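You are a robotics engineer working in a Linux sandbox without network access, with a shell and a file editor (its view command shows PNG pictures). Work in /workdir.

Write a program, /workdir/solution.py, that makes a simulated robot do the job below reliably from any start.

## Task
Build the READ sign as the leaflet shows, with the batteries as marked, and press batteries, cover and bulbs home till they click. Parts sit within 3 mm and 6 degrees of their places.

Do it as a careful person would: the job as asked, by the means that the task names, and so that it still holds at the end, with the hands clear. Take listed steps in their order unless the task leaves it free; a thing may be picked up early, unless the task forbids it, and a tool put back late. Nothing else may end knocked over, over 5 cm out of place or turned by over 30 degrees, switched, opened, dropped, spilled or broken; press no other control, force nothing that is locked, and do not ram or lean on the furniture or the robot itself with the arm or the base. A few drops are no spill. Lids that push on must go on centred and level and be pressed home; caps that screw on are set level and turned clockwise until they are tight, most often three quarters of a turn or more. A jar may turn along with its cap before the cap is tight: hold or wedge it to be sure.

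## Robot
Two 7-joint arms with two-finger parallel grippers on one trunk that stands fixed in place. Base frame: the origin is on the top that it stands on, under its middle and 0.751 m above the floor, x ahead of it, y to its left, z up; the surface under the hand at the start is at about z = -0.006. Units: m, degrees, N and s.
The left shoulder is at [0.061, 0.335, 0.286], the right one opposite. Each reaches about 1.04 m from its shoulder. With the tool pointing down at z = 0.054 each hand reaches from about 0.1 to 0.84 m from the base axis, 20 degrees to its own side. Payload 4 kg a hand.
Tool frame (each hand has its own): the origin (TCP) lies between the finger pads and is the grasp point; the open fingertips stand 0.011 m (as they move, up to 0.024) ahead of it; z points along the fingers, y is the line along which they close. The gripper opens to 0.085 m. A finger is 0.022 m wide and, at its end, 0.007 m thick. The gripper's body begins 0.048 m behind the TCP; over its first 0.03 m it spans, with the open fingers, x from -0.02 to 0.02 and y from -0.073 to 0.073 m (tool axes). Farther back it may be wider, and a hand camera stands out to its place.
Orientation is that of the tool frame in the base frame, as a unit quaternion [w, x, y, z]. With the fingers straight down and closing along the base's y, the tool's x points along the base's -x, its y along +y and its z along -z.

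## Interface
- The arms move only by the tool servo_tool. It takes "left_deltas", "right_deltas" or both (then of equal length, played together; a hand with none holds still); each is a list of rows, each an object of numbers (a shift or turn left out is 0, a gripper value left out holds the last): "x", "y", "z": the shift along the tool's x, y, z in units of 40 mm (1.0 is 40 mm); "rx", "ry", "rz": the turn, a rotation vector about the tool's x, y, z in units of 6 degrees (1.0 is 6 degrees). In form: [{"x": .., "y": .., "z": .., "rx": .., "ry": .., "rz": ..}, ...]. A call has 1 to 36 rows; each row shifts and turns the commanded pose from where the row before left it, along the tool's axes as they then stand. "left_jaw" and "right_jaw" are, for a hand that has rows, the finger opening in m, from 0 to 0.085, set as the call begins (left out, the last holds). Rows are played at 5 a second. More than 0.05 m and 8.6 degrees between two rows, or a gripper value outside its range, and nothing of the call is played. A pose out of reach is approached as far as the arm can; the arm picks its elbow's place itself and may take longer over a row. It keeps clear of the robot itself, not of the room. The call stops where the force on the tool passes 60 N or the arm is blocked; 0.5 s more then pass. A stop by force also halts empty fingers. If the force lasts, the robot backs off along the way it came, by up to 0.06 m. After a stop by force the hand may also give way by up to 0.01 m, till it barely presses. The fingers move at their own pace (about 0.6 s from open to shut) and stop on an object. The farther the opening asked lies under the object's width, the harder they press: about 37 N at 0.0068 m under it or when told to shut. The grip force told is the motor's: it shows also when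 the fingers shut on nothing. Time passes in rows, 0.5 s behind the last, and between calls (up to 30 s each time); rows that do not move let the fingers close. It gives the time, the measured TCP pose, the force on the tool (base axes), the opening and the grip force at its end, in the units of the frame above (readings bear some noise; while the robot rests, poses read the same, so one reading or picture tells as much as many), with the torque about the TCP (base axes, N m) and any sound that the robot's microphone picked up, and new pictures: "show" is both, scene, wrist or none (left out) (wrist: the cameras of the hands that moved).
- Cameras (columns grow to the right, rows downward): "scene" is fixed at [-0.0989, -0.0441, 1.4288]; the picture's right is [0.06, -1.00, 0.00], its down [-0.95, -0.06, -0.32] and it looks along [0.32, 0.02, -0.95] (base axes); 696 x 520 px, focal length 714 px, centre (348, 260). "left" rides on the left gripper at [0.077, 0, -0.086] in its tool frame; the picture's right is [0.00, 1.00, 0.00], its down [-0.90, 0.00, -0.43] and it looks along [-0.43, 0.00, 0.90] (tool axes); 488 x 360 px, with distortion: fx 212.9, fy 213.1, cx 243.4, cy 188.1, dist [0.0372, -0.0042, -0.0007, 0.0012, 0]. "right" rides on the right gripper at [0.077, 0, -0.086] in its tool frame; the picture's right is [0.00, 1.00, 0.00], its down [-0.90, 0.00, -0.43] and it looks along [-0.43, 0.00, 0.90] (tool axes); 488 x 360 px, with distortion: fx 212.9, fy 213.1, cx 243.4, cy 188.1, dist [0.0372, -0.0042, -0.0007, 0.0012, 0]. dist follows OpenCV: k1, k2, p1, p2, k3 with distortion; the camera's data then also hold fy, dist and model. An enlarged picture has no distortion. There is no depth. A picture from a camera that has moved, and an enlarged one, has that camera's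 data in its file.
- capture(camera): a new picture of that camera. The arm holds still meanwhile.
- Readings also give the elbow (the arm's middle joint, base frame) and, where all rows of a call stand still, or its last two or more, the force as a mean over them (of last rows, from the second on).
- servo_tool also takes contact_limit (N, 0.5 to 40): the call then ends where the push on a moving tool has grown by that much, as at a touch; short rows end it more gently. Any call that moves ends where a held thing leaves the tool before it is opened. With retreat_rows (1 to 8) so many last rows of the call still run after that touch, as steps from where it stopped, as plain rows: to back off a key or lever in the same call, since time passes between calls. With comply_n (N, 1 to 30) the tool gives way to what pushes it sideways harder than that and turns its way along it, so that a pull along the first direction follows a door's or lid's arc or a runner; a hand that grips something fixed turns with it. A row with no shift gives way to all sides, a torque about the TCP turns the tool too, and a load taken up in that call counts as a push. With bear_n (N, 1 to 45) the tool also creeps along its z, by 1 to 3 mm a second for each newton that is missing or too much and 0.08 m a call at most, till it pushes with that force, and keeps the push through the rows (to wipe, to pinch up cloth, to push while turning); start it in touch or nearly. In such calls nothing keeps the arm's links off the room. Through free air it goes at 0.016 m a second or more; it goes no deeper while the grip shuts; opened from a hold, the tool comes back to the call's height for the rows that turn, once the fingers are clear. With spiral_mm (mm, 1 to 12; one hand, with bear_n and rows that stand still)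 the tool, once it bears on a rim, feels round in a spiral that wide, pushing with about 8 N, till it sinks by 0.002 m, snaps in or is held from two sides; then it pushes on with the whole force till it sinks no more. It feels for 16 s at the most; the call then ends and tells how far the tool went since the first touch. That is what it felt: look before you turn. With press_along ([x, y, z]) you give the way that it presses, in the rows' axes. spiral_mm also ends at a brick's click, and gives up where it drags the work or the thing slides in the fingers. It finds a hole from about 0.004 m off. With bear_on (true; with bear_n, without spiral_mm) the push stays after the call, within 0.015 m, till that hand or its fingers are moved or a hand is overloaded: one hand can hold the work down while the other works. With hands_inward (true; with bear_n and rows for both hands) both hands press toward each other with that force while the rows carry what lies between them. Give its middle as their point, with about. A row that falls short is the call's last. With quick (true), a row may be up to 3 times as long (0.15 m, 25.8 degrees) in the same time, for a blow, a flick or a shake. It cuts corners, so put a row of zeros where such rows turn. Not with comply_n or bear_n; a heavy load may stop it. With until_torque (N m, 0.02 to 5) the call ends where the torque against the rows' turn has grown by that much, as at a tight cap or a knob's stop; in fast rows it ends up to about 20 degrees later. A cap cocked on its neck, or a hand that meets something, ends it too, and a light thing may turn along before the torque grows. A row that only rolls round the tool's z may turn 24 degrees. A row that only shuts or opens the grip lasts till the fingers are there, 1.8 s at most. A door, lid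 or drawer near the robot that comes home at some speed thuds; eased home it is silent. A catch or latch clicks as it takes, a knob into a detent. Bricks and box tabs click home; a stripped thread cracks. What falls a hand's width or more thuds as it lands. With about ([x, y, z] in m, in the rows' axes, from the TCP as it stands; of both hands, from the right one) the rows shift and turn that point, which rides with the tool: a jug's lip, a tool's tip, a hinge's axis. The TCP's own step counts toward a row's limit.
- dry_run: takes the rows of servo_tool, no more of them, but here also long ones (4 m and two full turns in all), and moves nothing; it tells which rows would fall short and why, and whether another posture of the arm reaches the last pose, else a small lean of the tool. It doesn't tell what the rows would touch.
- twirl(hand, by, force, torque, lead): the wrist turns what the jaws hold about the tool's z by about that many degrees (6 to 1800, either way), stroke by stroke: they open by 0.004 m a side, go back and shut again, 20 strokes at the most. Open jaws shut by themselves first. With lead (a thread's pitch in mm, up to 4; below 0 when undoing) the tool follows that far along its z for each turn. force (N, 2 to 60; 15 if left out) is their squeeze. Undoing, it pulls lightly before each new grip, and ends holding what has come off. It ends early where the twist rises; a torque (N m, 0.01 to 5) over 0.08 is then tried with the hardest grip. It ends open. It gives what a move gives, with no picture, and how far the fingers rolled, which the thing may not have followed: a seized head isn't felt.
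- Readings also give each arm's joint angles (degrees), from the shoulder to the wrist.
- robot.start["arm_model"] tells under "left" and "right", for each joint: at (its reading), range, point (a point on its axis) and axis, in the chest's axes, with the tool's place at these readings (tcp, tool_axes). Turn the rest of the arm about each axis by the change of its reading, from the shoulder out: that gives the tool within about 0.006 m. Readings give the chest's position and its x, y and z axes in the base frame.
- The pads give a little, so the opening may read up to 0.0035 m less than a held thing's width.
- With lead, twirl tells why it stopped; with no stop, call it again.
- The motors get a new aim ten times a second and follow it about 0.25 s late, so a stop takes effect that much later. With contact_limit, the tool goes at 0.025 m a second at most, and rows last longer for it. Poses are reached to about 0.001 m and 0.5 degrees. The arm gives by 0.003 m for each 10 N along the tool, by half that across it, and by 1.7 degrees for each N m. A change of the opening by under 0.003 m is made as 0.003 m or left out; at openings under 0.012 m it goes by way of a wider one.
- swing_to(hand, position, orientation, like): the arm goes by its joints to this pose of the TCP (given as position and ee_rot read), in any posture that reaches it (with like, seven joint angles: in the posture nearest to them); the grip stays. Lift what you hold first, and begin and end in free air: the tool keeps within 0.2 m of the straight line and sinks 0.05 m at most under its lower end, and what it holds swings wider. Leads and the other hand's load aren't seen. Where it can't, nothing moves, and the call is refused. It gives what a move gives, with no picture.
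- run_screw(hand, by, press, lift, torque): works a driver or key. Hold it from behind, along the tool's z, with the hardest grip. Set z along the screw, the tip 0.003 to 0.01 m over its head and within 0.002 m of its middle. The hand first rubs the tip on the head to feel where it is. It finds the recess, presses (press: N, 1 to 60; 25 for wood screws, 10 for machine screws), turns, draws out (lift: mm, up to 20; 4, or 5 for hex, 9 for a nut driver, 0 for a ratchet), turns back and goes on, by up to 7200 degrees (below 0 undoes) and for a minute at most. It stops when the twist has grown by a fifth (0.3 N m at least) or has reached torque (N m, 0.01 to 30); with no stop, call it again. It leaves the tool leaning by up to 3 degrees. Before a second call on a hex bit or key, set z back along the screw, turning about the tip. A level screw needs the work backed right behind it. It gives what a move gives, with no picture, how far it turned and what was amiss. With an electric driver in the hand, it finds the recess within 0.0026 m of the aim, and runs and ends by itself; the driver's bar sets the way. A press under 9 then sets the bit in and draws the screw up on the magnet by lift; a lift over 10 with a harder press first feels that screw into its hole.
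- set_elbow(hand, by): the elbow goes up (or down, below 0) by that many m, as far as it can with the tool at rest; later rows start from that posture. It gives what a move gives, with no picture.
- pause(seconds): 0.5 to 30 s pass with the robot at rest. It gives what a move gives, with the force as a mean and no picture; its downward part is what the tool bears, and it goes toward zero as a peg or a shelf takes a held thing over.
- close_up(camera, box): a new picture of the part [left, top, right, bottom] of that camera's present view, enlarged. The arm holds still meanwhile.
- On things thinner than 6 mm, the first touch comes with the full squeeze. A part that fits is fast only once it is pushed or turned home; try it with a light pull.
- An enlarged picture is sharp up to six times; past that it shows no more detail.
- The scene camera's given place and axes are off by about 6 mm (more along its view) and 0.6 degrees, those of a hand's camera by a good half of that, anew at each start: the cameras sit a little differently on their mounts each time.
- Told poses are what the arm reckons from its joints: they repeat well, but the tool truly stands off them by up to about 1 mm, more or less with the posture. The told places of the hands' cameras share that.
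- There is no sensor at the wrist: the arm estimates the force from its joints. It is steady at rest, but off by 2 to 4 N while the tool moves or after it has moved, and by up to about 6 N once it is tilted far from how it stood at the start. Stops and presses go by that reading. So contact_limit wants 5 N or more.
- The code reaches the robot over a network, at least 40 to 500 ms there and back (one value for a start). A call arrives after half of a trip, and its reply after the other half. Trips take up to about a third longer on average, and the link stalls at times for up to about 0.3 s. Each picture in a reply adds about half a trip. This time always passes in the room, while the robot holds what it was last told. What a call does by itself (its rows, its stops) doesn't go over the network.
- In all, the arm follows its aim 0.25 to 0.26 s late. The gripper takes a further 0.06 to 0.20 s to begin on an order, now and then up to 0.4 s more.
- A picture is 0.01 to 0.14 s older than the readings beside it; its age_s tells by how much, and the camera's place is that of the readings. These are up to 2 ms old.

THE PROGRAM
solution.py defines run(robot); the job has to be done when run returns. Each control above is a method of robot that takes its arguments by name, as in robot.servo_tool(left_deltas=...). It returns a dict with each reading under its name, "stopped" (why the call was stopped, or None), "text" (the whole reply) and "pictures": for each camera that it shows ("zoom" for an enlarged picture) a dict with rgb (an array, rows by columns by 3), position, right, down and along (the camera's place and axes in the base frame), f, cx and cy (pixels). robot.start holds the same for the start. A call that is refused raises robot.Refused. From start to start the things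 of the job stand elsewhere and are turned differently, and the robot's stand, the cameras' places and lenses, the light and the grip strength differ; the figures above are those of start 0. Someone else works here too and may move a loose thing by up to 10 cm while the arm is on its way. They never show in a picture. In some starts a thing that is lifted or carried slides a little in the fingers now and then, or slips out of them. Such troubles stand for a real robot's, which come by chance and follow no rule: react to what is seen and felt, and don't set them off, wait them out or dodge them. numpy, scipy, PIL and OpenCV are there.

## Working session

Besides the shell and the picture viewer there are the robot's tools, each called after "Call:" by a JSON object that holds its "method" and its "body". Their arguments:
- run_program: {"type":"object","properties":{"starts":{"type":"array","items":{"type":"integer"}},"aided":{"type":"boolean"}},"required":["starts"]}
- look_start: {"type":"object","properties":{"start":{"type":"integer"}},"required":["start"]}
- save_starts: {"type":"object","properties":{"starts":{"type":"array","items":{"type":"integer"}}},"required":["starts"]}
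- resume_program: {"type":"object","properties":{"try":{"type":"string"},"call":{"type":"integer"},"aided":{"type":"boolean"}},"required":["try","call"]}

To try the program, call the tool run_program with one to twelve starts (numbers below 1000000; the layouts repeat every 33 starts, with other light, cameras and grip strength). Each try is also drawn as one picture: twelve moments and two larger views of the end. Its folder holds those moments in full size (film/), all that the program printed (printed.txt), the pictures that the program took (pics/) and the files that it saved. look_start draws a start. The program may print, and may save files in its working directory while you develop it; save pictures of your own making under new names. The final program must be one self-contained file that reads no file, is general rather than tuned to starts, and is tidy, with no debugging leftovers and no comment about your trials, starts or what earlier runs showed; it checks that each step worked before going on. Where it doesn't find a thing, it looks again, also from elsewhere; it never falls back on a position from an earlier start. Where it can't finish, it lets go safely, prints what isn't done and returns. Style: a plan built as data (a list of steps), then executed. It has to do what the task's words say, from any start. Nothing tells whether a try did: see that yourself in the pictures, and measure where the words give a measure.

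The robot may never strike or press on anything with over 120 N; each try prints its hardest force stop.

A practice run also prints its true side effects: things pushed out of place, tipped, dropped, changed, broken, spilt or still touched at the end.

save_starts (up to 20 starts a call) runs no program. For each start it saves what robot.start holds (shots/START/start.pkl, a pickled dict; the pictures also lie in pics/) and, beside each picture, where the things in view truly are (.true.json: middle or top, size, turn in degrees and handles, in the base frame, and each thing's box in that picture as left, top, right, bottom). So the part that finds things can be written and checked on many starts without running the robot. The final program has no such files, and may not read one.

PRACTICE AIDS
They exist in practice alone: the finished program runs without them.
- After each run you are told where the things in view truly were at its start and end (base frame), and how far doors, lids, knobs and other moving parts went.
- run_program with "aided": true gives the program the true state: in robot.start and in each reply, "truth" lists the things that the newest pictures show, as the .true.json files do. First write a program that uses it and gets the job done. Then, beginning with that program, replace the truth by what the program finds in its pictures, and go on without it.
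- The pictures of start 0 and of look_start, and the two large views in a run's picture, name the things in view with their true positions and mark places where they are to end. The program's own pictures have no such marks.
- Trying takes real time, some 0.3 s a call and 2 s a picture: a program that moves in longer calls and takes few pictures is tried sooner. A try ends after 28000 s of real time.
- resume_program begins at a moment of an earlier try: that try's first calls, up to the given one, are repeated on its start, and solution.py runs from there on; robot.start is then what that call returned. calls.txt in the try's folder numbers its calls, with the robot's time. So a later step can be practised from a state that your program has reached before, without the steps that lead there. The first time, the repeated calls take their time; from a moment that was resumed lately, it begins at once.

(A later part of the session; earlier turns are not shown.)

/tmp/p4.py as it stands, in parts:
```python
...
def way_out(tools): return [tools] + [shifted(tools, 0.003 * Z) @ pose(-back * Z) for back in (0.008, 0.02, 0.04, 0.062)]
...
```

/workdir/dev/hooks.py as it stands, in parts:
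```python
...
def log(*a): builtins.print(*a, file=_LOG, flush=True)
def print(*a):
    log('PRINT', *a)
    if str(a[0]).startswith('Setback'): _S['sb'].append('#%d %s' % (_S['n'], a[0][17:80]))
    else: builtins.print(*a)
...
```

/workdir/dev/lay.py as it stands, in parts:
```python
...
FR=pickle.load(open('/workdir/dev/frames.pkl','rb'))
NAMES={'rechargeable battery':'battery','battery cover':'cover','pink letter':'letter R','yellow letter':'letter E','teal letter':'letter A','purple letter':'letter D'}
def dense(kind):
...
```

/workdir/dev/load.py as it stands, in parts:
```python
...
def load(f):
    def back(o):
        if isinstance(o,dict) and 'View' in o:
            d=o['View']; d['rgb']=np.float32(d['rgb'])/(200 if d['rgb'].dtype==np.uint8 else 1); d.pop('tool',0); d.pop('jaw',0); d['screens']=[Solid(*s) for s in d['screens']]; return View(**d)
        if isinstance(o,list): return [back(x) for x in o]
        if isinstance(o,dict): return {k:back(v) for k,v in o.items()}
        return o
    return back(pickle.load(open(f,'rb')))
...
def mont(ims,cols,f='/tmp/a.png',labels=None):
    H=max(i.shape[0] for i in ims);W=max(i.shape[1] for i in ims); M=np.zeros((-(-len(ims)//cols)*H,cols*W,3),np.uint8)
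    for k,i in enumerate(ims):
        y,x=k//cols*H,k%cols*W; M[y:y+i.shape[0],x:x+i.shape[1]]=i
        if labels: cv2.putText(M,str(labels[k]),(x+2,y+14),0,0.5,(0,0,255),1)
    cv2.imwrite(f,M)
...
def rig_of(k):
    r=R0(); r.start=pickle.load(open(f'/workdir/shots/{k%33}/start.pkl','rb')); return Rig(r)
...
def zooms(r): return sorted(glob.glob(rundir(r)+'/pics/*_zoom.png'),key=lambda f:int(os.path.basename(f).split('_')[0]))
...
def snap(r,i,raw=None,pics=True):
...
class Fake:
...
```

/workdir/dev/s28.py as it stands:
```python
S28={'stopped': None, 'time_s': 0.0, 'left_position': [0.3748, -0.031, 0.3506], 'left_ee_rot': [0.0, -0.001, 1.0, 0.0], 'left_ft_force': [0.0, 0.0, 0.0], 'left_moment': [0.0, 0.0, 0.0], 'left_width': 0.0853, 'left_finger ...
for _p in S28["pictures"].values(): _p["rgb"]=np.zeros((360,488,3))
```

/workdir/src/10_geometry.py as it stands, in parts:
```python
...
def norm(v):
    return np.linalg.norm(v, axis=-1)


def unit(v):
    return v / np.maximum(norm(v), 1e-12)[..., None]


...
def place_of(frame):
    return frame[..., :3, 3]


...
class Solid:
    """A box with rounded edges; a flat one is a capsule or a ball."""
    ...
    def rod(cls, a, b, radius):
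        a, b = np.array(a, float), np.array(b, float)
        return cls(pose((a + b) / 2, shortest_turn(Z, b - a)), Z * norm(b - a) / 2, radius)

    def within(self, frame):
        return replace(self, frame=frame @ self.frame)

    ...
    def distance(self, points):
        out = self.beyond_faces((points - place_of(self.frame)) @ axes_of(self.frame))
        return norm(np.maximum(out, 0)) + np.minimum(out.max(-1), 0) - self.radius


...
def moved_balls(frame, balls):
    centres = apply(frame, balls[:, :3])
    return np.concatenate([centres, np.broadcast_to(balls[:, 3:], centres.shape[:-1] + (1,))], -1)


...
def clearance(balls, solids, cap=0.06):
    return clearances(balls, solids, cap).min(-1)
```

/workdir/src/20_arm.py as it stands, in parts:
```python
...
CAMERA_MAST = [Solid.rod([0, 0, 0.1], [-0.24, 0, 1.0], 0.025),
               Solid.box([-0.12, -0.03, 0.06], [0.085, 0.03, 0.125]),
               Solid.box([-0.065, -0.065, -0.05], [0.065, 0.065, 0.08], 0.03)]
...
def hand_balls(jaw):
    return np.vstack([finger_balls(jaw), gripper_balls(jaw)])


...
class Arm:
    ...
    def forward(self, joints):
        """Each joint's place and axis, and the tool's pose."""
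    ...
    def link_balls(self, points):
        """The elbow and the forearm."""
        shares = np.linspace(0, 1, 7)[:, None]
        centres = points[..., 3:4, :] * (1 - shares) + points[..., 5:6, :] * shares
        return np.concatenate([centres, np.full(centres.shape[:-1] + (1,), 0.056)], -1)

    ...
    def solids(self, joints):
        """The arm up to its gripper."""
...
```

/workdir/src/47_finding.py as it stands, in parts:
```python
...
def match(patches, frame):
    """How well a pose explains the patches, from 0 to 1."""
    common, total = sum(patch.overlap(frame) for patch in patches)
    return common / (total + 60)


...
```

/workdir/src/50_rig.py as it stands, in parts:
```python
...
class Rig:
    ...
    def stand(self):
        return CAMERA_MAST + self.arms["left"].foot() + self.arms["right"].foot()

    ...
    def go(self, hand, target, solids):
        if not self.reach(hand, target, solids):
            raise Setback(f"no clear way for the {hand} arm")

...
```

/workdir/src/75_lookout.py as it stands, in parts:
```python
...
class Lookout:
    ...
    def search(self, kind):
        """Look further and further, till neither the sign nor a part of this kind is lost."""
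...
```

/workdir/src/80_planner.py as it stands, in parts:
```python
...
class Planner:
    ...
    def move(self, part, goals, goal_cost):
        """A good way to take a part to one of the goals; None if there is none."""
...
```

View /workdir/runs/021_start62/film.png

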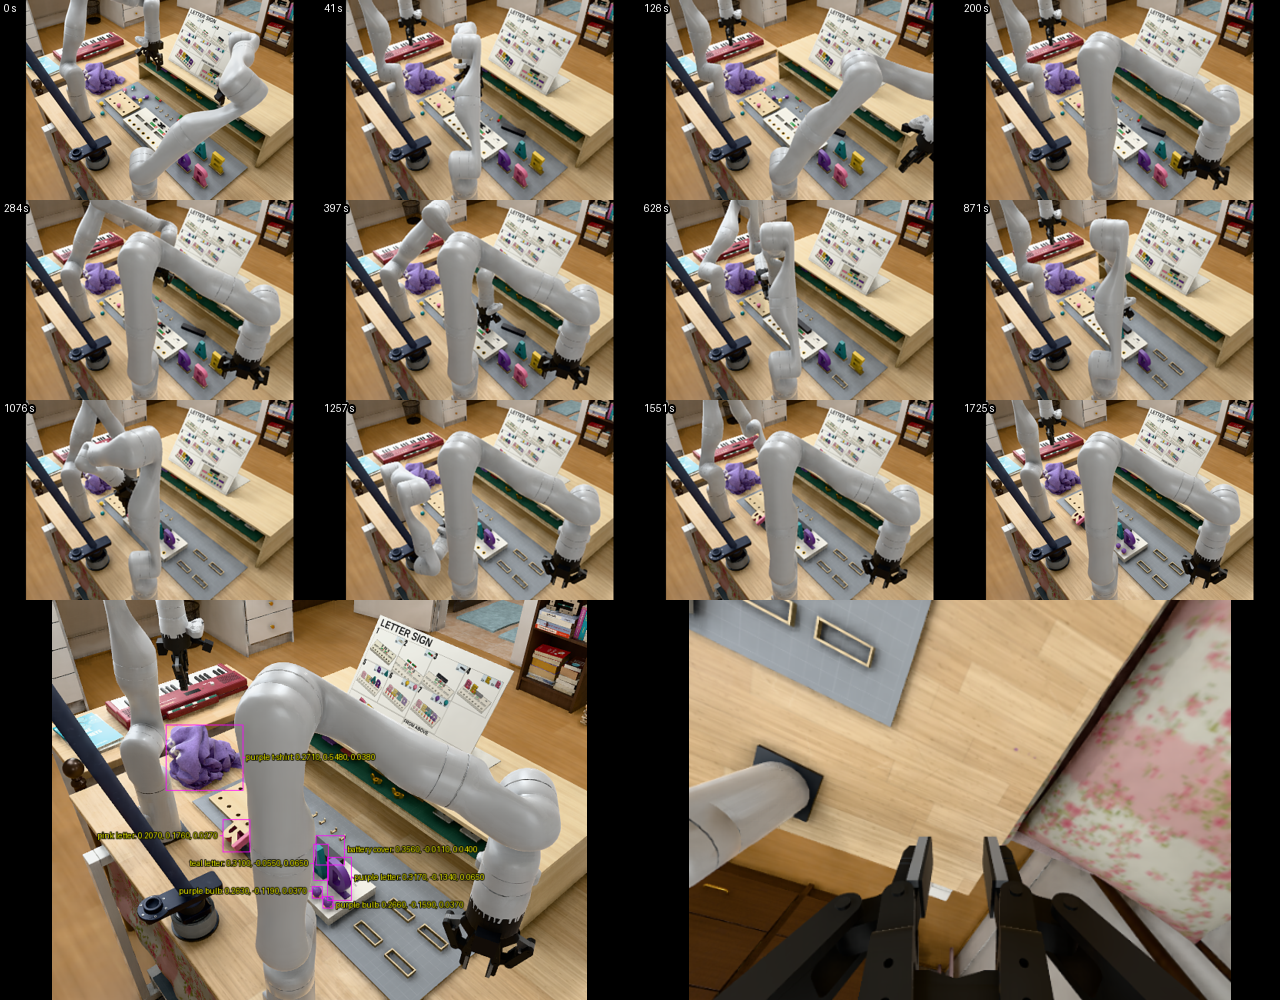

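```bash
cd /workdir && cat > /tmp/p.py <<'E'
exec(open('/workdir/dev/load.py').read())
Z_=zooms('021_start62')
for k in range(244,258): print(k,os.path.basename(Z_[k]))
T=pickle.load(open('/workdir/runs/021_start62/truths.pkl','rb'))
for k in range(244,258): print(k,[ (t['centre']) for t in T.get(k,[]) if t['name']=='pink letter'])
E
python3 /tmp/p.py; grep -c . runs/021_start62/calls.txt;  grep close_up runs/021_start62/calls.txt | sed -n 247,257p | cut -c1-80
```

```text
244 672_zoom.png
245 673_zoom.png
246 675_zoom.png
247 676_zoom.png
248 687_zoom.png
249 688_zoom.png
250 691_zoom.png
251 692_zoom.png
252 694_zoom.png
253 695_zoom.png
254 701_zoom.png
255 702_zoom.png
256 712_zoom.png
257 713_zoom.png
244 [[0.296, 0.104, 0.065]]
245 [[0.296, 0.104, 0.065]]
246 [[0.296, 0.104, 0.065]]
247 [[0.296, 0.104, 0.065]]
248 [[0.296, 0.105, 0.065]]
249 [[0.296, 0.105, 0.065]]
250 [[0.296, 0.105, 0.065]]
251 [[0.296, 0.105, 0.065]]
252 [[0.296, 0.105, 0.065]]
253 [[0.296, 0.105, 0.065]]
254 [[0.207, 0.176, 0.027]]
255 [[0.207, 0.176, 0.027]]
256 [[0.207, 0.176, 0.027]]
257 [[0.207, 0.176, 0.027]]
801
621 1354.5 s close_up
622 1354.5 s close_up
633 1380.2 s close_up
634 1380.3 s close_up
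637 1387.7 s close_up
638 1387.8 s close_up
640 1391.6 s close_up
641 1391.6 s close_up
646 1411.1 s close_up
647 1411.3 s close_up
657 1438.7 s close_up
```

```bash
cd /workdir && n=$(grep -n "#624 " runs/021_start62/log.txt | cut -d: -f1); sed -n "$((n-6)),$((n+50))p" runs/021_start62/log.txt | cut -c1-220; cat > /tmp/p.py <<'E'
exec(open('/workdir/dev/load.py').read())
Z_=zooms('021_start62')
mont([cv2.imread(Z_[k]) for k in range(250,256)],3,labels=list(range(250,256)))
E
python3 /tmp/p.py
```

```text
      #617 swing r t1350 [ 254.9 -199.6   89.6] [-35  59  -2 134 -51  59 143] w22.9   
      #620 swing r t1354 [ 269.8 -559.8  300.1] [-45   1   2 106   0  72  78] w22.9   
    fit_held S122 yellow bulb <fit [73 50 52]/[88 64 73]> in tool [-0.8 -0.3  1.1] [ 0.1 -0.4 -0.1] sign 0.97 [ 0.7 -0.3] -0.02 1s
  goal_for S123 <left lean 60/17 w24+12 tip[ 0.4  1.  -3.4] c6.3> . . 0.0028 -> . 0s
      #623 servo l t1357 [247.    1.5  84.9] F[0.4, 4.1, -0.9] w24.0 {'contact_limit': 14}  
  lower  <left lean 60/17 w24+12 tip[ 0.4  1.  -3.4] c6.3>
      #624 servo l t1360 [246.9   1.1  64.6] F[0.0, 2.6, 1.5] w24.0 {'contact_limit': 6} STOP stopped in row 16 (left hand): the force on the tool changed by as much as was asked; the commanded pose now lies on the row's
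      #625 servo l t1361 [246.9   1.1  64.6] F[0.0, 2.8, 1.3] w24.0   
  lower  -> 0.0007 0s
      #626 servo l t1363 [247.1   0.8  64.4] F[-1.0, 3.7, 15.5] w24.0 {'bear_n': 14}  
      #627 servo l t1365 [247.3   0.5  64.3] F[-1.6, 5.4, 25.2] w24.0 {'bear_n': 24}  
      #628 servo l t1367 [246.8   0.8  63.3] F[-3.3, 8.0, 33.3] w24.0 {'bear_n': 33}  {'heard': 'snap'}
  let_go  <left lean 60/17 w24+12 tip[ 0.4  1.  -3.4] c6.3>
      #629 servo l t1368 [246.7   0.9  63.3] F[0.4, 3.2, 1.5] w29.3 {'left_jaw': 0.029}  
      #630 servo l t1370 [236.6   0.4  84.2] F[1.2, 2.3, 0.7] w29.3 {'contact_limit': 30}  
work_on  seat11
 inspect  <teal bulb [158.9 278.2  10.8] z[19 -4]>
      #631 swing l t1373 [ 96.2  98.9 154.6] [ 63  17 -23 123   8  56  95] w29.3   
      #632 swing l t1380 [156.2 392.6  66.4] [-90  47 -24 133   0  46 152] w29.3   
      #635 swing l t1384 [171.4 315.4 101.7] [-23  37 -35 131  14  56  96] w29.3   
      #636 swing l t1388 [186.2 237.5 136.7] [ 39  26 -41 134  31  63  44] w29.3   
      #639 swing l t1392 [204.2 341.9 119.1] [-13  21  -2 133  -2  52 101] w29.3   
  track_sign S124 . -> False 0s
  measure S125 <teal bulb [157.7 277.4   7.2] z[  75 -110]> . -> True 2s
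  review S126 . -> None 0s
 move S127 <teal bulb [157.7 277.4   7.2] z[  75 -110]> . . -> <right lean 39/35 w24+12 tip[ 2.9 -0.  -4.1] c8.1> 1s
 pick  <right lean 39/35 w24+12 tip[ 2.9 -0.  -4.1] c8.1>
      #642 swing l t1397 [270.3 560.  300.2] [-46   1   1 106   0  72  77] w29.3   
      #643 servo r t1398 [ 269.8 -559.9  300.1] F[-0.1, -0.2, -2.3] w36.1 {'right_jaw': 0.036}  
      #644 swing r t1403 [ 182.1 -362.   242.9] [  1 -10 -26 134  16  73  -5] w36.1   
      #645 swing r t1411 [141.9 235.2  75. ] [  65   45  -31  119  125   36 -131] w34.8   
  review S128 . -> None 0s
      #648 servo r t1414 [153.6 265.   36.9] F[-1.6, -0.7, -1.2] w34.8 {'contact_limit': 7}  
      #649 servo r t1416 [153.5 265.8  22.2] F[-0.5, -0.4, -1.8] w34.8 {'contact_limit': 7}  
      #650 servo r t1417 [153.3 265.8  22.2] F[-0.5, -0.7, -1.1] w22.9 {'right_jaw': 0.0}  
      #651 servo r t1418 [153.  265.3  36.7] F[-0.1, -0.6, -2.6] w22.9   
      #652 servo r t1421 [142.  234.8  75. ] F[-1.5, 0.7, -1.8] w22.9   
 insert  <right lean 39/35 w24+12 tip[ 2.9 -0.  -4.1] c8.1>
  goal_for S129 <right lean 39/35 w24+12 tip[ 2.9 -0.  -4.1] c8.1> . . 0.0028 -> . 0s
      #653 swing r t1429 [167.4  35.2 168.7] [ 89  31 -15 108  44  69  -8] w22.9   
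      #654 swing r t1432 [248.9 -31.8  99.6] [ 81  37  -1 111  35  58  30] w22.9   
      #655 servo r t1434 [248.3 -32.1  80.5] F[0.5, -1.6, -0.9] w22.9 {'contact_limit': 14}  
      #656 swing l t1439 [333.9 -19.9 233.1] [ 42  36  -2  74 -10  89  46] w29.3   
      #659 swing l t1440 [304.  -54.5 243.3] [55 37  0 68 -2 93 34] w29.3   
      #662 swing l t1446 [269.8 560.2 300.1] [-42   1   5 106   0  72  78] w29.3   
    fit_held S130 teal bulb <fit [52 31 31]/[89 55 50]> in tool [-0.8  0.5  1.2] [-1.5  0.9  1.1] sign 0.98 [-0.1  0. ] 0.05 1s
  goal_for S131 <right lean 39/35 w24+12 tip[ 1.4 -0.5 -3.3] c8.1> . . 0.0028 -> . 0s
      #665 servo r t1448 [247.2 -30.5  81.4] F[0.7, -1.4, -1.4] w22.9 {'contact_limit': 14}  
  lower  <right lean 39/35 w24+12 tip[ 1.4 -0.5 -3.3] c8.1>
      #666 servo r t1452 [247.4 -30.7  61.5] F[0.5, -2.2, -0.5] w22.9 {'contact_limit': 6} STOP stopped in row 16 (right hand): the force on the tool changed by as much as was asked; the commanded pose now lies on the ro
      #667 servo r t1453 [247.3 -30.7  61.5] F[0.5, -2.2, -0.7] w22.9   
  lower  -> 0.0010 0s
      #668 servo r t1455 [247.7 -30.6  61.1] F[-0.4, -1.8, 13.5] w22.9 {'bear_n': 14}  
      #669 servo r t1456 [247.4 -30.4  60.3] F[-1.9, -2.4, 23.3] w22.9 {'bear_n': 24}  {'heard': 'snap'}
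  let_go  <right lean 39/35 w24+12 tip[ 1.4 -0.5 -3.3] c8.1>
      #670 servo r t1458 [247.5 -30.5  60.3] F[0.8, -1.9, -1.7] w29.3 {'right_jaw': 0.029}  
      #671 servo r t1460 [247.4 -31.3  89.5] F[0.5, -1.5, -2.4] w29.3 {'contact_limit': 30}  
```

View /tmp/a.png

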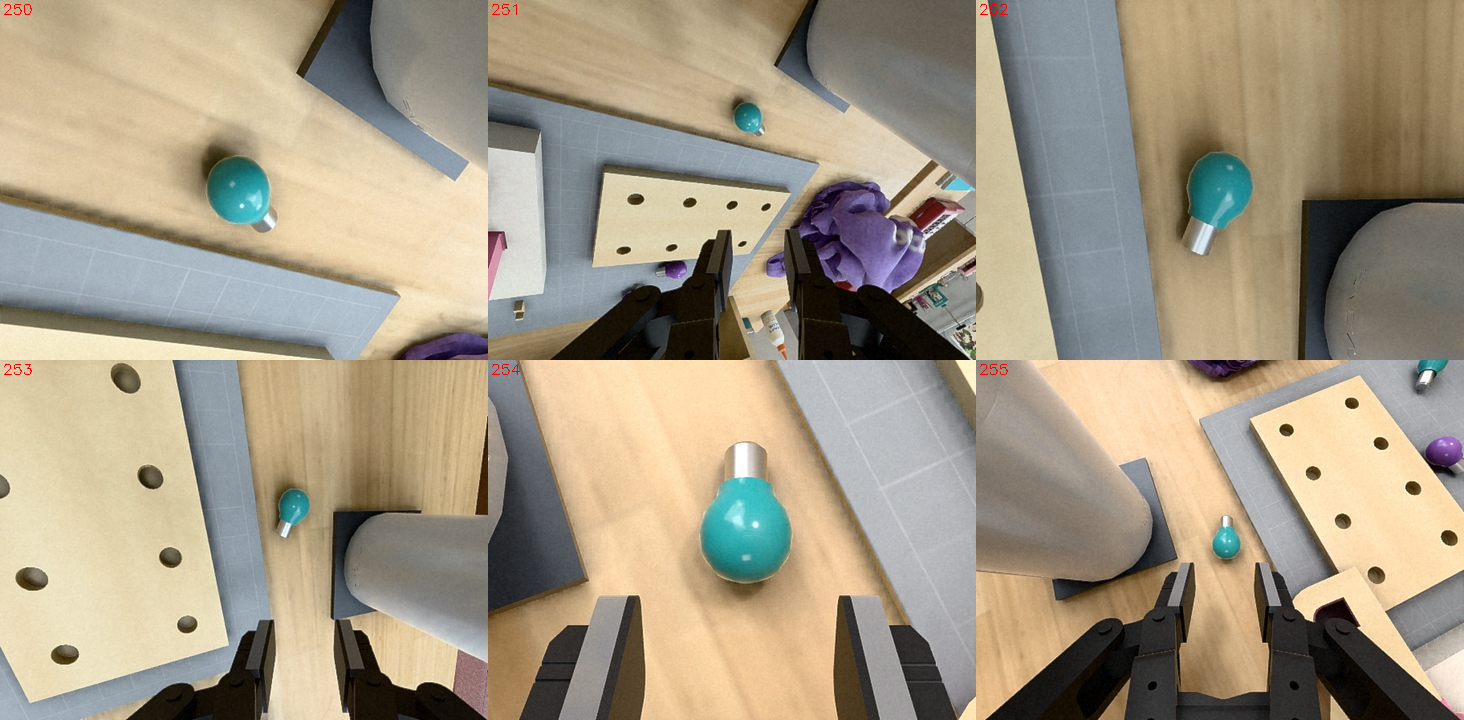

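```bash
cd /workdir && cat > /tmp/p.py <<'E'
exec(open('/workdir/dev/load.py').read())
n,pl,a=snap('021_start62',127,pics=False); rig=pl.rig; b=pl.bench; arm=rig.arms['right']
Q=np.linspace([1,-10,-26,134,16,73,-5.],[65,45,-31,119,125,36,-131],21); P,_,T=arm.forward(Q)
R=[p for p in b.parts if p.kind.name=='letter R'][0]
u=unit(place_of(T[-1])-place_of(T[0]))
for q,p,t in zip(Q,P,T):
    B=moved_balls(t,hand_balls(.036))
    print(np.int32(place_of(t)*1e3),'dev %.0f'%(1e3*norm(np.cross(place_of(t)-place_of(T[0]),u))),'R %.0f'%(1e3*clearance(B,[s.within(R.pose) for s in R.kind.solids],.2)),'all %.0f'%(1e3*clearance(B,b.solids(),.2)),'stand %.0f'%(1e3*clearance(B,rig.stand(),.2)),'links-mast %.0f'%(1e3*clearance(arm.link_balls(p),CAMERA_MAST,.2)))
m=pl.move(*a); f=Fake(rig); f.put('left',np.array([-46,1,1,106,0,72,77.])); rig.state['right_width']=.036
_p=f.put
def put(h,q): print(h,np.round(q)); return _p(h,q)
f.put=put
rig.go('right',way_out(m.grip.tool)[-1],b.solids())
E
python3 /tmp/p.py; sed -n 643,646p runs/021_start62/calls.txt | cut -c1-400
```

```text
[ 183 -360  241] dev 0 R 200 all 200 stand 23 links-mast 200
[ 213 -364  242] dev 30 R 200 all 200 stand 42 links-mast 200
[ 245 -362  243] dev 61 R 200 all 200 stand 63 links-mast 200
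[ 277 -354  244] dev 93 R 200 all 190 stand 85 links-mast 200
[ 308 -340  244] dev 125 R 200 all 173 stand 108 links-mast 200
[ 337 -319  242] dev 156 R 200 all 157 stand 130 links-mast 200
[ 364 -293  240] dev 184 R 200 all 141 stand 152 links-mast 200
[ 387 -262  237] dev 210 R 200 all 126 stand 175 links-mast 200
[ 406 -226  232] dev 231 R 200 all 113 stand 197 links-mast 200
[ 420 -186  225] dev 247 R 200 all 106 stand 200 links-mast 200
[ 428 -143  218] dev 257 R 197 all 93 stand 200 links-mast 200
[429 -97 209] dev 261 R 163 all 87 stand 200 links-mast 200
[423 -51 198] dev 258 R 130 all 88 stand 200 links-mast 200
[411  -4 186] dev 248 R 95 all 77 stand 200 links-mast 192
[392  40 173] dev 232 R 62 all 59 stand 200 links-mast 176
[366  83 158] dev 208 R 39 all 39 stand 194 links-mast 158
[333 122 143] dev 177 R 16 all 16 stand 169 links-mast 140
[295 158 127] dev 141 R 13 all 13 stand 142 links-mast 121
[252 188 110] dev 98 R 18 all 18 stand 112 links-mast 101
[204 212  92] dev 51 R 50 all 50 stand 80 links-mast 81
[154 230  74] dev 0 R 88 all 45 stand 48 links-mast 61
right [  2. -10. -26. 134.  16.  74.  -6.]
right [  69.   44.  -27.  119.  128.   34. -135.]
643 1397.9 s servo_tool
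644 1402.9 s swing_to
645 1411.1 s swing_to
646 1411.1 s close_up
```

```bash
cd /workdir && cat > /tmp/p.py <<'E'
exec(open('/workdir/dev/load.py').read())
rows=[]
for d in sorted(glob.glob('runs/021_*'))+sorted(glob.glob('runs/018_*')):
    rig=rig_of(int(d.split('start')[1])); last={}
    times={int(l.split()[0]):float(l.split()[1]) for l in open(d+'/calls.txt') if l[0].isdigit()}
    for l in open(d+'/log.txt'):
        m=re.match(r'\s+#(\d+) (swing|servo) (.) t\d+ \[.*?\] \[?(.*?)\]',l)
        if not m: continue
        h='left' if m[3]=='l' else 'right'
        if m[2]=='servo': last.pop(h,0); continue
        q=np.array(m[4].split(),float); n=int(m[1])
        if h in last and n in times and n-1 in times:
            T=place_of(rig.arms[h].forward(np.linspace(last[h],q,15))[2]); dev=Solid.rod(T[0],T[-1]+1e-6,0).distance(T).max()
            rows.append((dev,min(T[0,2],T[-1,2])-T[:,2].min(),np.abs(q-last[h]).max(),times[n]-times[n-1],norm(np.diff(T,axis=0)).sum()))
        last[h]=q
R=np.array(rows); print(len(R),(R[:,0]>.2).mean(),(R[:,0]>.18).mean(),(R[:,1]>.05).mean())
import matplotlib; matplotlib.use('Agg')
E
python3 /tmp/p.py 2>&1 | tail -3; cat >> /tmp/p.py <<'E'
E
sed -i '$d' /tmp/p.py; cat >> /tmp/p.py <<'E'
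for lo,hi in ((0,.05),(.05,.1),(.1,.15),(.15,.18),(.18,.2),(.2,.22),(.22,.25),(.25,1)):
    s=R[(R[:,0]>lo)&(R[:,0]<=hi)&(R[:,2]>60)]; print(lo,hi,len(s),np.percentile(s[:,3]/s[:,2]*100,[0,10,50,90]) if len(s) else '')
E
python3 /tmp/p.py
```

```text
    import matplotlib; matplotlib.use('Agg')
    ^^^^^^^^^^^^^^^^^
ModuleNotFoundError: No module named 'matplotlib'
6792 0.006183745583038869 0.010895170789163721 0.0027974087161366313
0 0.05 1060 [5.04 5.56 6.11 7.18]
0.05 0.1 872 [4.9  5.6  6.14 8.55]
0.1 0.15 537 [5.05 5.5  6.04 8.89]
0.15 0.18 117 [4.93 5.29 5.69 6.41]
0.18 0.2 31 [5.14 5.34 5.85 6.16]
0.2 0.22 14 [5.41 5.48 5.97 6.43]
0.22 0.25 14 [5.38 5.58 5.92 6.46]
0.25 1 11 [ 5.08  5.76  6.24 12.15]
```

```bash
cd /workdir && show(){ n=$(grep -n "#$2 " runs/021_start$1/log.txt | head -1 | cut -d: -f1); echo "== $1"; sed -n "$((n-$3)),$((n+$4))p" runs/021_start$1/log.txt | cut -c1-200; }; grep -n "go failed\|REFUSED" runs/021_*/log.txt | cut -c1-120; grep -n -B14 -A8 "cannot make out the cover" runs/021_start56/log.txt | cut -c1-200;  grep -n -B12 -A6 "passed its limit" runs/021_start56/log.txt | cut -c1-200
```

```text
runs/021_start37/log.txt:683:      REFUSED swing_to right it found no way there; nothing moved
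runs/021_start48/log.txt:532:      REFUSED swing_to left it found no way there; nothing moved
runs/021_start53/log.txt:490:  go failed S99
runs/021_start54/log.txt:415:      REFUSED swing_to right it found no way there; nothing moved
runs/021_start54/log.txt:416:      REFUSED swing_to right it found no way there; nothing moved
runs/021_start54/log.txt:458:      REFUSED swing_to left it found no way there; nothing moved
runs/021_start54/log.txt:460:      REFUSED swing_to left it found no way there; nothing moved
runs/021_start54/log.txt:461:      REFUSED swing_to left it found no way there; nothing moved
runs/021_start54/log.txt:462:      REFUSED swing_to left it found no way there; nothing moved
runs/021_start56/log.txt:465:      REFUSED swing_to right it found no way there; nothing moved
runs/021_start56/log.txt:668:      REFUSED swing_to left it found no way there; nothing moved
runs/021_start56/log.txt:669:      REFUSED swing_to left it found no way there; nothing moved
runs/021_start56/log.txt:670:      REFUSED swing_to left it found no way there; nothing moved
runs/021_start59/log.txt:621:      REFUSED swing_to right it found no way there; nothing moved
runs/021_start59/log.txt:622:      REFUSED swing_to right it found no way there; nothing moved
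runs/021_start59/log.txt:624:      REFUSED swing_to right it found no way there; nothing moved
runs/021_start59/log.txt:626:      REFUSED swing_to right it found no way there; nothing moved
runs/021_start59/log.txt:627:      REFUSED swing_to right it found no way there; nothing moved
runs/021_start59/log.txt:628:      REFUSED swing_to right it found no way there; nothing moved
runs/021_start59/log.txt:629:      REFUSED swing_to right it found no way there; nothing moved
runs/021_start59/log.txt:631:      REFUSED swing_to right it found no way there; nothing moved
runs/021_start59/log.txt:633:      REFUSED swing_to right it found no way there; nothing moved
runs/021_start59/log.txt:634:      REFUSED swing_to right it found no way there; nothing moved
runs/021_start60/log.txt:102:      REFUSED swing_to left it found no way there; nothing moved
runs/021_start60/log.txt:103:      REFUSED swing_to left it found no way there; nothing moved
runs/021_start60/log.txt:104:      REFUSED swing_to left it found no way there; nothing moved
runs/021_start60/log.txt:106:      REFUSED swing_to left it found no way there; nothing moved
runs/021_start60/log.txt:107:      REFUSED swing_to left it found no way there; nothing moved
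runs/021_start60/log.txt:108:  go failed S17
runs/021_start60/log.txt:113:      REFUSED swing_to left it found no way there; nothing moved
runs/021_start60/log.txt:114:      REFUSED swing_to left it found no way there; nothing moved
runs/021_start60/log.txt:116:      REFUSED swing_to left it found no way there; nothing moved
runs/021_start62/log.txt:720:      REFUSED swing_to left it found no way there; nothing moved
runs/021_start64/log.txt:471:  go failed S92
runs/021_start64/log.txt:486:  go failed S97
runs/021_start64/log.txt:501:  go failed S102
runs/021_start65/log.txt:298:      REFUSED swing_to left it found no way there; nothing moved
136-      #171 servo r t423 [ 431.6 -206.6   47.6] F[0.8, 1.2, -2.3] w28.8   
137-      #172 servo r t426 [ 420.6 -228.5   90.9] F[1.4, 0.2, -2.8] w28.8   
138- insert  <right lean 30/29 w29+19 tip[ 0.  17.2 -1.3] c15.6>
139-  goal_for S24 <right lean 30/29 w29+19 tip[ 0.  17.2 -1.3] c15.6> . . 0.0024 -> . 0s
140-      #173 servo r t428 [ 413.2 -241.6  117.1] F[1.2, 2.1, -1.9] w28.8 {'contact_limit': 30}  
141-      #174 swing r t431 [310.4 -36.8 100.7] [ 29  25   0 136 -87  24 -39] w28.8   
142-      #175 servo r t433 [311.1 -36.8  80.3] F[1.5, 0.5, -1.2] w28.8 {'contact_limit': 14}  
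143-      #176 swing l t436 [362.2 130.  191.9] [  4  28   0 108 -37  70  73] w19.4   
144-      #179 swing l t442 [177.8 152.6 280.6] [ 56  14 -23 107  16  93  72] w19.4   
145-      #180 swing l t445 [173.1 -92.9 171.9] [ 92  52 -21  85  54  99  75] w19.4   
146-      #183 swing l t449 [196.5  70.8 204.4] [ 70  37 -22  98  29  94  57] w19.4   
147-      #184 swing l t453 [245.8 396.6 267.6] [ -4  -1  -1 119  11  77  73] w19.4   
148-      #185 swing l t456 [270.1 560.3 299.4] [-50   1  -2 106   0  72  78] w19.4   
149-    fit_held S25 cover <fit [70 41 32]/[100  88 102]> in tool [-1.2 -0.3  0. ] [0.2 0.1 0.4] sign 0.93 [ 0.5 -0.4] -0.05 1s
150:PRINT Setback with the cover: cannot make out the cover in the fingers
151-      #188 servo r t460 [310.9 -36.9  95.9] F[1.4, 2.0, -1.6] w28.8 {'contact_limit': 30}  
152-      #189 servo r t461 [310.8 -37.   95.4] F[1.4, 2.0, -1.6] w28.8   
153-goal_for S26 <right lean 30/29 w29+19 tip[ 0.  17.2 -1.3] c15.6> . . -> . 0s
154-lay_down  <right lean 30/29 w29+19 tip[ 0.  17.2 -1.3] c15.6>
155-      #190 swing r t465 [399.6 -58.5  89.3] [ 20  31   1 124 -70  30 -48] w28.8   
156-      #191 swing r t467 [ 387.5 -122.4   72.3] [  9  32   0 129 -71  31 -35] w28.8   
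157- lower  <right lean 30/29 w29+19 tip[ 0.  17.2 -1.3] c15.6>
158-      #192 servo r t474 [ 387.7 -120.5   32.8] F[0.7, 0.0, -0.6] w28.8 {'contact_limit': 6} STOP stopped in row 28 (right hand): the force on the tool changed by as much as was asked; the commande
923-  measure S178 <purple bulb [ 203.2 -143.3   46.6] z[  8 164]> . -> True 2s
924-  review S179 . -> None 0s
925- press  <purple bulb [ 203.2 -143.3   46.6] z[  8 164]> seat14
926-  press S180 <purple bulb [ 203.  -143.7   45. ] z[0 0]> -> . 0s
927-      #952 swing r t2445 [ 269.7 -560.1  300.1] [-45   1   2 106   0  72  78] w28.8   
928-      #953 servo l t2446 [270.1 559.7 299.8] F[0.5, -2.4, -2.4] w0.0 {'left_jaw': 0.0}  
929-      #954 swing l t2452 [ 202.5 -143.5  157. ] [ 72  33  -1  89   1  57 124] w0.0   
930-      #955 swing l t2453 [ 203. -144.  121.] [ 72  36   0  92   0  51 124] w0.0   
931-      #956 servo l t2458 [ 202.7 -144.    81.6] F[-1.7, 0.4, 4.5] w0.0 {'contact_limit': 6}  
932-      #957 servo l t2460 [ 203.4 -146.4   81. ] F[-1.4, 2.4, 21.1] w0.0 {'bear_n': 20}  
933-      #958 servo l t2462 [ 204.2 -147.2   80.4] F[-1.5, 3.9, 32.6] w0.0 {'bear_n': 33}  
934-      #959 servo l t2465 [ 204.3 -147.3   80.3] F[-2.8, 7.8, 43.8] w0.0 {'bear_n': 45}  
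935:      #960 servo l t2467 [ 204.6 -148.1   81.9] F[-2.2, 0.6, 4.2] w0.0  STOP stopped in row 10 (left hand): the force on the tool passed its limit at 61 N (the readings are from after the stop); t
936-      #961 servo l t2470 [ 204.7 -147.6  120.2] F[-2.0, -0.6, -1.4] w0.0   {'stops so far': '1, the hardest at 61 N'}
937-work_on  seat14
938- inspect  <purple bulb [ 203.  -143.7   45. ] z[0 0]>
939-      #962 swing l t2472 [ 79.7 135.2 205.2] [ 36  35 -12 115 -20  84 125] w0.0   {'stops so far': '1, the hardest at 61 N'}
940-      #963 swing l t2477 [270.4 560.3 299.8] [-42   1   5 106   0  72  78] w0.0   {'stops so far': '1, the hardest at 61 N'}
941-      #964 swing r t2482 [ 206.7 -125.1  181.5] [ 46  27 -39 114  29  77  20] w28.8   {'stops so far': '1, the hardest at 61 N'}
--
945-  measure S182 <purple bulb [ 203.2 -143.2   46.6] z[  8 161]> . -> True 1s
946-  review S183 . -> None 0s
947- press  <purple bulb [ 203.2 -143.2   46.6] z[  8 161]> seat14
948-  press S184 <purple bulb [ 203.2 -144.    45. ] z[0 0]> -> . 0s
949-      #973 swing r t2503 [ 269.9 -560.3  300.1] [-44   1   4 106   0  71  78] w28.8   {'stops so far': '1, the hardest at 61 N'}
950-      #974 servo l t2504 [270.6 559.9 299.6] F[-0.5, -1.6, -0.9] w0.0 {'left_jaw': 0.0}  {'stops so far': '1, the hardest at 61 N'}
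951-      #975 swing l t2510 [ 203.3 -143.9  156.7] [ 71  33  -2  89   1  57 123] w0.0   {'stops so far': '1, the hardest at 61 N'}
952-      #976 swing l t2512 [ 203.4 -144.4  121.8] [ 72  36   0  91   0  51 125] w0.0   {'stops so far': '1, the hardest at 61 N'}
953-      #977 servo l t2517 [ 203.2 -144.3   81.8] F[-1.5, 2.1, 3.2] w0.0 {'contact_limit': 6}  {'stops so far': '1, the hardest at 61 N'}
954-      #978 servo l t2519 [ 203.7 -146.7   81.2] F[-1.5, 3.1, 19.6] w0.0 {'bear_n': 20}  {'stops so far': '1, the hardest at 61 N'}
955-      #979 servo l t2521 [ 204.8 -147.7   80.5] F[-1.9, 6.6, 32.9] w0.0 {'bear_n': 33}  {'stops so far': '1, the hardest at 61 N'}
956-      #980 servo l t2523 [ 204.9 -147.8   80.4] F[-2.9, 10.4, 44.2] w0.0 {'bear_n': 45}  {'stops so far': '1, the hardest at 61 N'}
957:      #981 servo l t2526 [ 205.2 -147.8   81. ] F[0.3, 2.7, 1.5] w0.0  STOP stopped in row 8 (left hand): the force on the tool passed its limit at 62 N (the readings are from after the stop); the
958-      #982 servo l t2528 [ 204.6 -147.9  120.6] F[1.0, -1.7, -2.1] w0.0   {'stops so far': '2, the hardest at 62 N'}
959-finish 
960-      #983 swing l t2530 [ 80.  134.2 206.1] [ 36  35 -11 115 -20  85 125] w0.0   {'stops so far': '2, the hardest at 62 N'}
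961-      #984 swing l t2535 [269.5 560.5 300.2] [-45   1   3 106   0  72  78] w0.0   {'stops so far': '2, the hardest at 62 N'}
962-PRINT The sign is built.
```

```bash
cd /workdir && sed -n 895,923p runs/021_start56/log.txt | cut -c1-230; grep -n "fit_held" runs/021_start56/log.txt | cut -c1-170; cat > /tmp/p.py <<'E'
import pickle
T=pickle.load(open('/workdir/runs/021_start56/truths.pkl','rb'))
ks=list(T)[-20:]
for k in ks: print(k,[(t['centre'],t.get('tilt'),{a:b for a,b in t.items() if a not in('centre','tilt','name','box','size','yaw')}) for t in T[k] if t['name']=='purple bulb'][:2])
E
python3 /tmp/p.py | cut -c1-250 | tail -4
```

```text
      #920 swing l t2370 [238.7 125.1 215. ] [ 32  33 -48 103  28  91  75] w22.7   
      #921 swing l t2373 [ 186.5 -146.8  214. ] [ 92  50 -22  81  62  99  36] w22.7   
      #922 swing l t2375 [ 186.8 -147.    94.2] [ 93  62 -20  83  64  92  25] w22.7   
      #923 servo l t2377 [ 186.5 -146.6   75. ] F[-1.0, 1.6, -2.3] w22.7 {'contact_limit': 14}  
      #924 swing r t2380 [ 233.2 -237.   146.1] [-12  32   0 125 -26  68  56] w28.8   
      #927 swing r t2385 [ 236.4 -135.   182.8] [ 45  27   1 105  -2  78  17] w28.8   
      #930 swing r t2391 [ 269.7 -560.5  300.1] [-39   1   8 106   0  72  78] w28.8   
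    fit_held S175 purple bulb <fit [53 75 65]/[88 91 88]> in tool [-0.9 -0.   0.6] [-0.3 -0.2  0.6] sign 0.93 [ 0.7 -0.6] -0.26 1s
  goal_for S176 <left lean 19/60 w24+12 tip[ 3.4 -0.  -2.8] c9.7> . . 0.0028 -> . 0s
      #933 servo l t2394 [ 185.2 -147.8   74.8] F[-1.2, 2.4, -2.1] w22.7 {'contact_limit': 14}  
  lower  <left lean 19/60 w24+12 tip[ 3.4 -0.  -2.8] c9.7>
      #934 servo l t2399 [ 185.8 -147.3   55.6] F[-0.3, 3.0, 0.8] w22.7 {'contact_limit': 6} STOP stopped in row 16 (left hand): the force on the tool changed by as much as was asked; the commanded pose now lies on the row's line,
      #935 servo l t2400 [ 185.8 -147.3   55.6] F[-0.3, 3.1, 0.7] w22.7   
  lower  -> 0.0014 0s
      #936 servo l t2402 [ 185.8 -147.6   55.3] F[-2.3, 5.5, 12.5] w22.7 {'bear_n': 14}  
      #937 servo l t2404 [ 185.9 -147.8   55. ] F[-3.4, 8.3, 23.8] w22.7 {'bear_n': 24}  
      #938 servo l t2406 [ 186.2 -148.    54.6] F[-4.8, 9.7, 33.0] w22.7 {'bear_n': 33}  
  let_go  <left lean 19/60 w24+12 tip[ 3.4 -0.  -2.8] c9.7>
      #939 servo l t2408 [ 186.2 -147.8   54.9] F[-1.3, 1.7, -1.0] w29.2 {'left_jaw': 0.029}  
      #940 servo l t2411 [ 155.6 -153.4   55.1] F[1.3, 1.2, -2.4] w29.2 {'contact_limit': 30}  
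work_on  seat14
 inspect  <purple bulb [ 203.9 -144.4   45.9] z[   1 -173]>
      #941 swing l t2414 [183.6  25.  236.4] [100  44   3  91  32 102  29] w29.2   
      #942 swing l t2419 [270.4 559.4 299.9] [ 38   6  95 108  -6  72  89] w29.2   
      #943 swing r t2424 [ 207.3 -126.   182.8] [ 45  26 -39 114  29  77  20] w28.8   
      #946 swing r t2432 [ 163.4 -103.7  169.6] [ 23  15 -81 139  51  52 125] w28.8   
      #949 swing r t2438 [ 269.2 -222.1  130.3] [ -1  26  -2 123 -22  58 133] w28.8   
  track_sign S177 . -> True 0s sign [-0.7  0.   0. ] 0.19
  measure S178 <purple bulb [ 203.2 -143.3   46.6] z[  8 164]> . -> True 2s
65:    fit_held S9 battery <fit [60 48 46]/[60 57 56]> in tool [-1.  -0.2  0.4] [-0.  0. -0.] sign 0.98 [ 0.4 -0.3] -0.12 1s
105:    fit_held S17 battery <fit [59 55 50]/[77 60 51]> in tool [-1.   0.4  2.1] [-0.  -0.1 -0.1] sign 0.96 [0.4 0.5] 0.11 1s
149:    fit_held S25 cover <fit [70 41 32]/[100  88 102]> in tool [-1.2 -0.3  0. ] [0.2 0.1 0.4] sign 0.93 [ 0.5 -0.4] -0.05 1s
211:    fit_held S37 cover <fit [62 52 54]/[72 69 88]> in tool [-0.5 -0.1  0.3] [-0.7  0.2  0. ] sign 0.99 [ 0.1 -0.1] -0.08 1s
258:    fit_held S45 letter R <fit [ 91 163 129]/[ 92 177 143]> in tool [-0.1  0.3  0. ] [-0.2 -0.1 -0.2] sign 0.95 [ 0.1 -1. ] 0.08 1s
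309:    fit_held S56 letter E <fit [ 85 178 149]/[ 89 196 170]> in tool [-0.5 -0.3  0.5] [0.1 0.  0.1] sign 1.00 [ 2.2 -4.1] -0.32 1s
319:    fit_held S58 letter E <fit [ 84 187 154]/[ 87 195 168]> in tool [ 0.3 -0.  -0.1] [-0. -0. -0.] sign 1.00 [-0.   0.2] 0.01 1s
370:    fit_held S69 letter A <fit [ 64 104 107]/[ 72 105 109]> in tool [-1.2 -0.1  0.6] [-0.2 -0.3 -0.1] sign 1.00 [ 0.2 -1.3] -0.16 1s
423:    fit_held S80 letter D <fit [ 45 156  98]/[ 46 178 120]> in tool [-0.2  0.2  0.8] [-0.4  0.   0.2] sign 0.96 [-0.5 -0.2] -0.09 1s
472:    fit_held S92 pink bulb <fit [61 70 42]/[99 76 60]> in tool [-1.2 -0.5  1.6] [ 0.2  2.3 -1.9] sign 0.96 [ 0.9 -0.4] -0.21 1s
519:    fit_held S101 pink bulb <fit [42 61 48]/[88 93 63]> in tool [-0.8 -0.3  1. ] [ 0.3  0.5 -0.3] sign 0.93 [-0.   0.5] 0.13 1s
561:    fit_held S109 pink bulb <fit [47 12 18]/[69 46 38]> in tool [ 0.1 -0.1  0.6] [-0.9  3.3 -0.2] sign 0.94 [0.1 1.4] 0.15 1s
574:    fit_held S112 pink bulb <fit [41 13 21]/[68 49 39]> in tool [ 0.4  0.  -0.1] [-1.  -0.7 -0.2] sign 0.93 [-0.   0.2] 0.04 1s
616:    fit_held S120 pink bulb <fit [38 36 25]/[80 58 36]> in tool [-0.6 -0.2 -0.1] [  3.2 -11.   -0.7] sign 0.94 [0.4 0.5] 0.06 1s
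624:    fit_held S122 pink bulb <fit [51 30 28]/[81 34 53]> in tool [1.  0.  0.5] [ 1.2 -1.2 -0.1] sign 0.90 [ 0.2 -0.3] -0.09 1s
634:    fit_held S124 pink bulb <fit [41 30 30]/[82 41 52]> in tool [-0.3  0.  -0.3] [0.6 0.5 0. ] sign 0.96 [-0.2 -0. ] -0.01 1s
679:    fit_held S132 yellow bulb <fit [45 41 45]/[68 49 51]> in tool [ 0.5 -0.3  1. ] [ 0.9  0.  -0. ] sign 0.99 [-0.6 -0.5] -0.02 1s
722:    fit_held S141 yellow bulb <fit [57 55 27]/[87 68 32]> in tool [-0.2 -0.2  0.9] [ 0.   0.9 -0. ] sign 0.96 [0.  0.1] 0.07 1s
767:    fit_held S149 teal bulb <fit [60 50 41]/[85 58 57]> in tool [-0.4 -0.   0.8] [-0.1  9.5  0. ] sign 0.94 [0.2 0.1] 0.02 1s
776:    fit_held S151 teal bulb <fit [62 51 36]/[84 61 53]> in tool [0.4 0.3 0.1] [ 0.2  0.4 -0.1] sign 0.89 [ 0.1 -0.2] 0.05 1s
815:    fit_held S159 teal bulb <fit [53 50 31]/[86 86 57]> in tool [-0.7  0.1  0.8] [-0.5 -0.3  0.7] sign 0.94 [-0.5 -0.2] 0.04 1s
860:    fit_held S167 purple bulb <fit [58 63 55]/[93 82 70]> in tool [-0.6  0.3 -0.3] [-0.6  1.4 -0.1] sign 0.99 [-0.3  0.2] -0.04 1s
902:    fit_held S175 purple bulb <fit [53 75 65]/[88 91 88]> in tool [-0.9 -0.   0.6] [-0.3 -0.2  0.6] sign 0.93 [ 0.7 -0.6] -0.26 1s
363 [([0.204, -0.144, 0.039], 0, {'foot_top_z': [0.02, 0.058]}), ([0.206, -0.104, 0.038], 0, {'foot_top_z': [0.019, 0.057]})]
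364 [([0.204, -0.144, 0.039], 0, {'foot_top_z': [0.02, 0.058]}), ([0.206, -0.104, 0.038], 0, {'foot_top_z': [0.019, 0.057]})]
365 [([0.204, -0.144, 0.039], 0, {'foot_top_z': [0.02, 0.058]}), ([0.206, -0.104, 0.038], 0, {'foot_top_z': [0.019, 0.057]})]
366 [([0.204, -0.144, 0.038], 0, {'foot_top_z': [0.019, 0.057]}), ([0.206, -0.104, 0.038], 0, {'foot_top_z': [0.019, 0.057]})]
```

```bash
cd /workdir && cat > /tmp/p.py <<'E'
import glob,re
for d in sorted(glob.glob('runs/01[678]_*'))+sorted(glob.glob('runs/021_*')):
    out=[]; cur=None; kind=None
    for l in open(d+'/log.txt'):
        m=re.match(r' inspect  <(\w+ ?\w*)',l)
        if m: kind=m[1]
        m=re.match(r'\s+lower  <\w+ lean \d+/(\d+)',l)
        if m: lean=m[1]
        if l.startswith(' press '): lean='P'
        m=re.search(r"'bear_n': (\d+)",l)
        if 'snap' in l and '#' in l: out.append('%s%s:%s'%('B' if 'battery' in kind else 'C' if 'cover' in kind else '',lean,m[1] if m else 'PUSH' if lean=='P' else 'x'))
        elif 'passed its limit' in l: out.append('(stop)')
    print(d[5:],*out)
E
python3 /tmp/p.py; grep "#981 " runs/021_start56/log.txt
```

```text
016_start12 B0:14 B0:14
016_start25 B0:14 B0:14 CP:33
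016_start28 B10:14 B0:14 C0:24 66:33 65:14 10:14 64:33 34:24 34:33 75:33 62:24
016_start3 B0:14 B0:14 C10:24
016_start7 B0:14 B0:14 C0:14 44:33 55:24 10:33 24:24 36:33 24:24 P:PUSH
016_start8 B0:14
017_start33 B9:14 B0:14 C0:24 28:24 55:24 9:24 17:24 25:33 P:33 25:24 33:24
017_start39 B0:14 B9:24 C0:24 45:33 37:24 10:33 54:24 46:33 64:33 55:33 P:33
017_start41 B0:14 B0:14 C1:24 40:33 63:24 44:24 55:33 66:33 34:33 P:33 65:33
017_start45 B0:14 B49:14 CP:33 54:33 25:24 13:33 25:33 41:24 65:33 63:14 25:24
017_start47 B0:14 B47:14 C0:24
017_start49 B40:14 B0:14 C1:14 20:33 24:33 25:24 24:24 24:24 65:33 73:24 25:24
017_start52 B0:14 B10:14 CP:33 62:24 64:33 10:24 65:33 34:24 P:33 34:24 54:24
017_start57 BP:20 B9:14 C0:14 10:24 55:24 23:24 24:33 14:24 25:33 20:24 64:24
017_start58 B0:14 B10:14 CP:20 36:33 25:33 36:24 58:14 64:33 P:33 30:24 74:24
017_start63 B0:14 B40:14 CP:33 24:24 65:24 63:24 P:33 25:24 56:33 56:33 25:24
018_start34 BP:20 BP:20 C0:14 (stop) P:33 64:33 45:33 62:33 26:33 65:24 10:24 56:24
018_start35 B40:14 B50:14 C19:24 34:24 12:33 25:33 36:24 55:33 2:33 57:24 65:33
018_start37 B49:14 B0:14 C0:14 56:24 64:33 25:24 55:24 54:33 44:33 55:33
018_start38 B10:14 B43:14 C10:14 20:24 56:33 44:33 P:33 26:24 0:33 34:24 78:33
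018_start42 B0:14 B10:24 C0:24 44:24 5:24 55:24 20:33 5:24 45:33 18:33 66:24
018_start43 B0:14 B0:14 CP:33 45:33 65:33 P:33 65:24 P:33 25:33 75:33 64:24
018_start44 B0:14 B0:14 CP:33 67:33 45:33 44:33 53:33 36:33 52:24 77:24 9:24
018_start46 B0:14 B0:14 C1:14 57:24 25:33 23:33 24:24 25:33 44:24 54:24 35:24
018_start47 B0:14 B46:14 C1:24 66:33 45:33 10:33
018_start48 B0:14 B37:24 CP:33 45:33 P:33 45:33
018_start50 B0:14 B10:14 C50:24 45:24 54:24 55:33 18:33 25:24 45:33 25:24 65:33
018_start51 B0:14 B0:14 C0:14 45:24 44:24 10:24 25:33 16:24 55:24 P:33 24:24
021_start37 B49:14 B0:14 C0:14 56:24 64:33 26:24 23:24 64:33 26:24 19:33 54:33
021_start47 B0:14 B45:24 C0:24 66:33 44:24 10:33 25:33 45:24 23:33 56:24 78:24
021_start48 B0:14 B39:24 C0:24 45:33 11:33 45:33 14:24 P:45 55:24 P:33 21:24
021_start53 B0:14 B0:24 C2:24 35:33 66:24 56:24 55:24 35:33 43:33 77:24 74:33
021_start54 B10:14 B0:14 C0:24 20:24 20:24 35:33 34:24 62:24 P:33 54:24 25:33
021_start55 B9:14 B9:14 C0:24 45:24 43:24 44:33 36:24 44:24 15:24 14:33 19:24
021_start56 B0:14 B40:14 C0:24 45:33 5:24 26:33 35:33 19:24 55:33 26:33 (stop) P:PUSH
021_start59 B0:14 B0:14 CP:33 65:33 65:33 35:24 35:33 P:33 45:24 15:24 65:24
021_start60 B0:14 B0:14 C9:24 10:33 45:24 35:24 45:33 43:33 25:24 9:24 25:33
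021_start62 B10:14 B0:14 C0:14 12:33 35:33 78:33 17:33 35:24 65:33 66:33 14:24
021_start64 B0:14 B0:14 C1:14 64:33 16:24 34:24 26:24 20:24 0:33 34:33 56:24
021_start65 B0:14 B0:14 C39:24 44:24 36:33 33:24 11:33 14:33 15:24 55:33 54:24
      #981 servo l t2526 [ 205.2 -147.8   81. ] F[0.3, 2.7, 1.5] w0.0  STOP stopped in row 8 (left hand): the force on the tool passed its limit at 62 N (the readings are from after the stop); the commanded pose is now the measured one {'heard': 'snap', 'stops so far': '2, the hardest at 62 N', 'stopped in row 8 (left hand)': 'the force on the tool passed its limit at 62 N (the readings are from after the stop); the commanded pose is now the measured one'}
```

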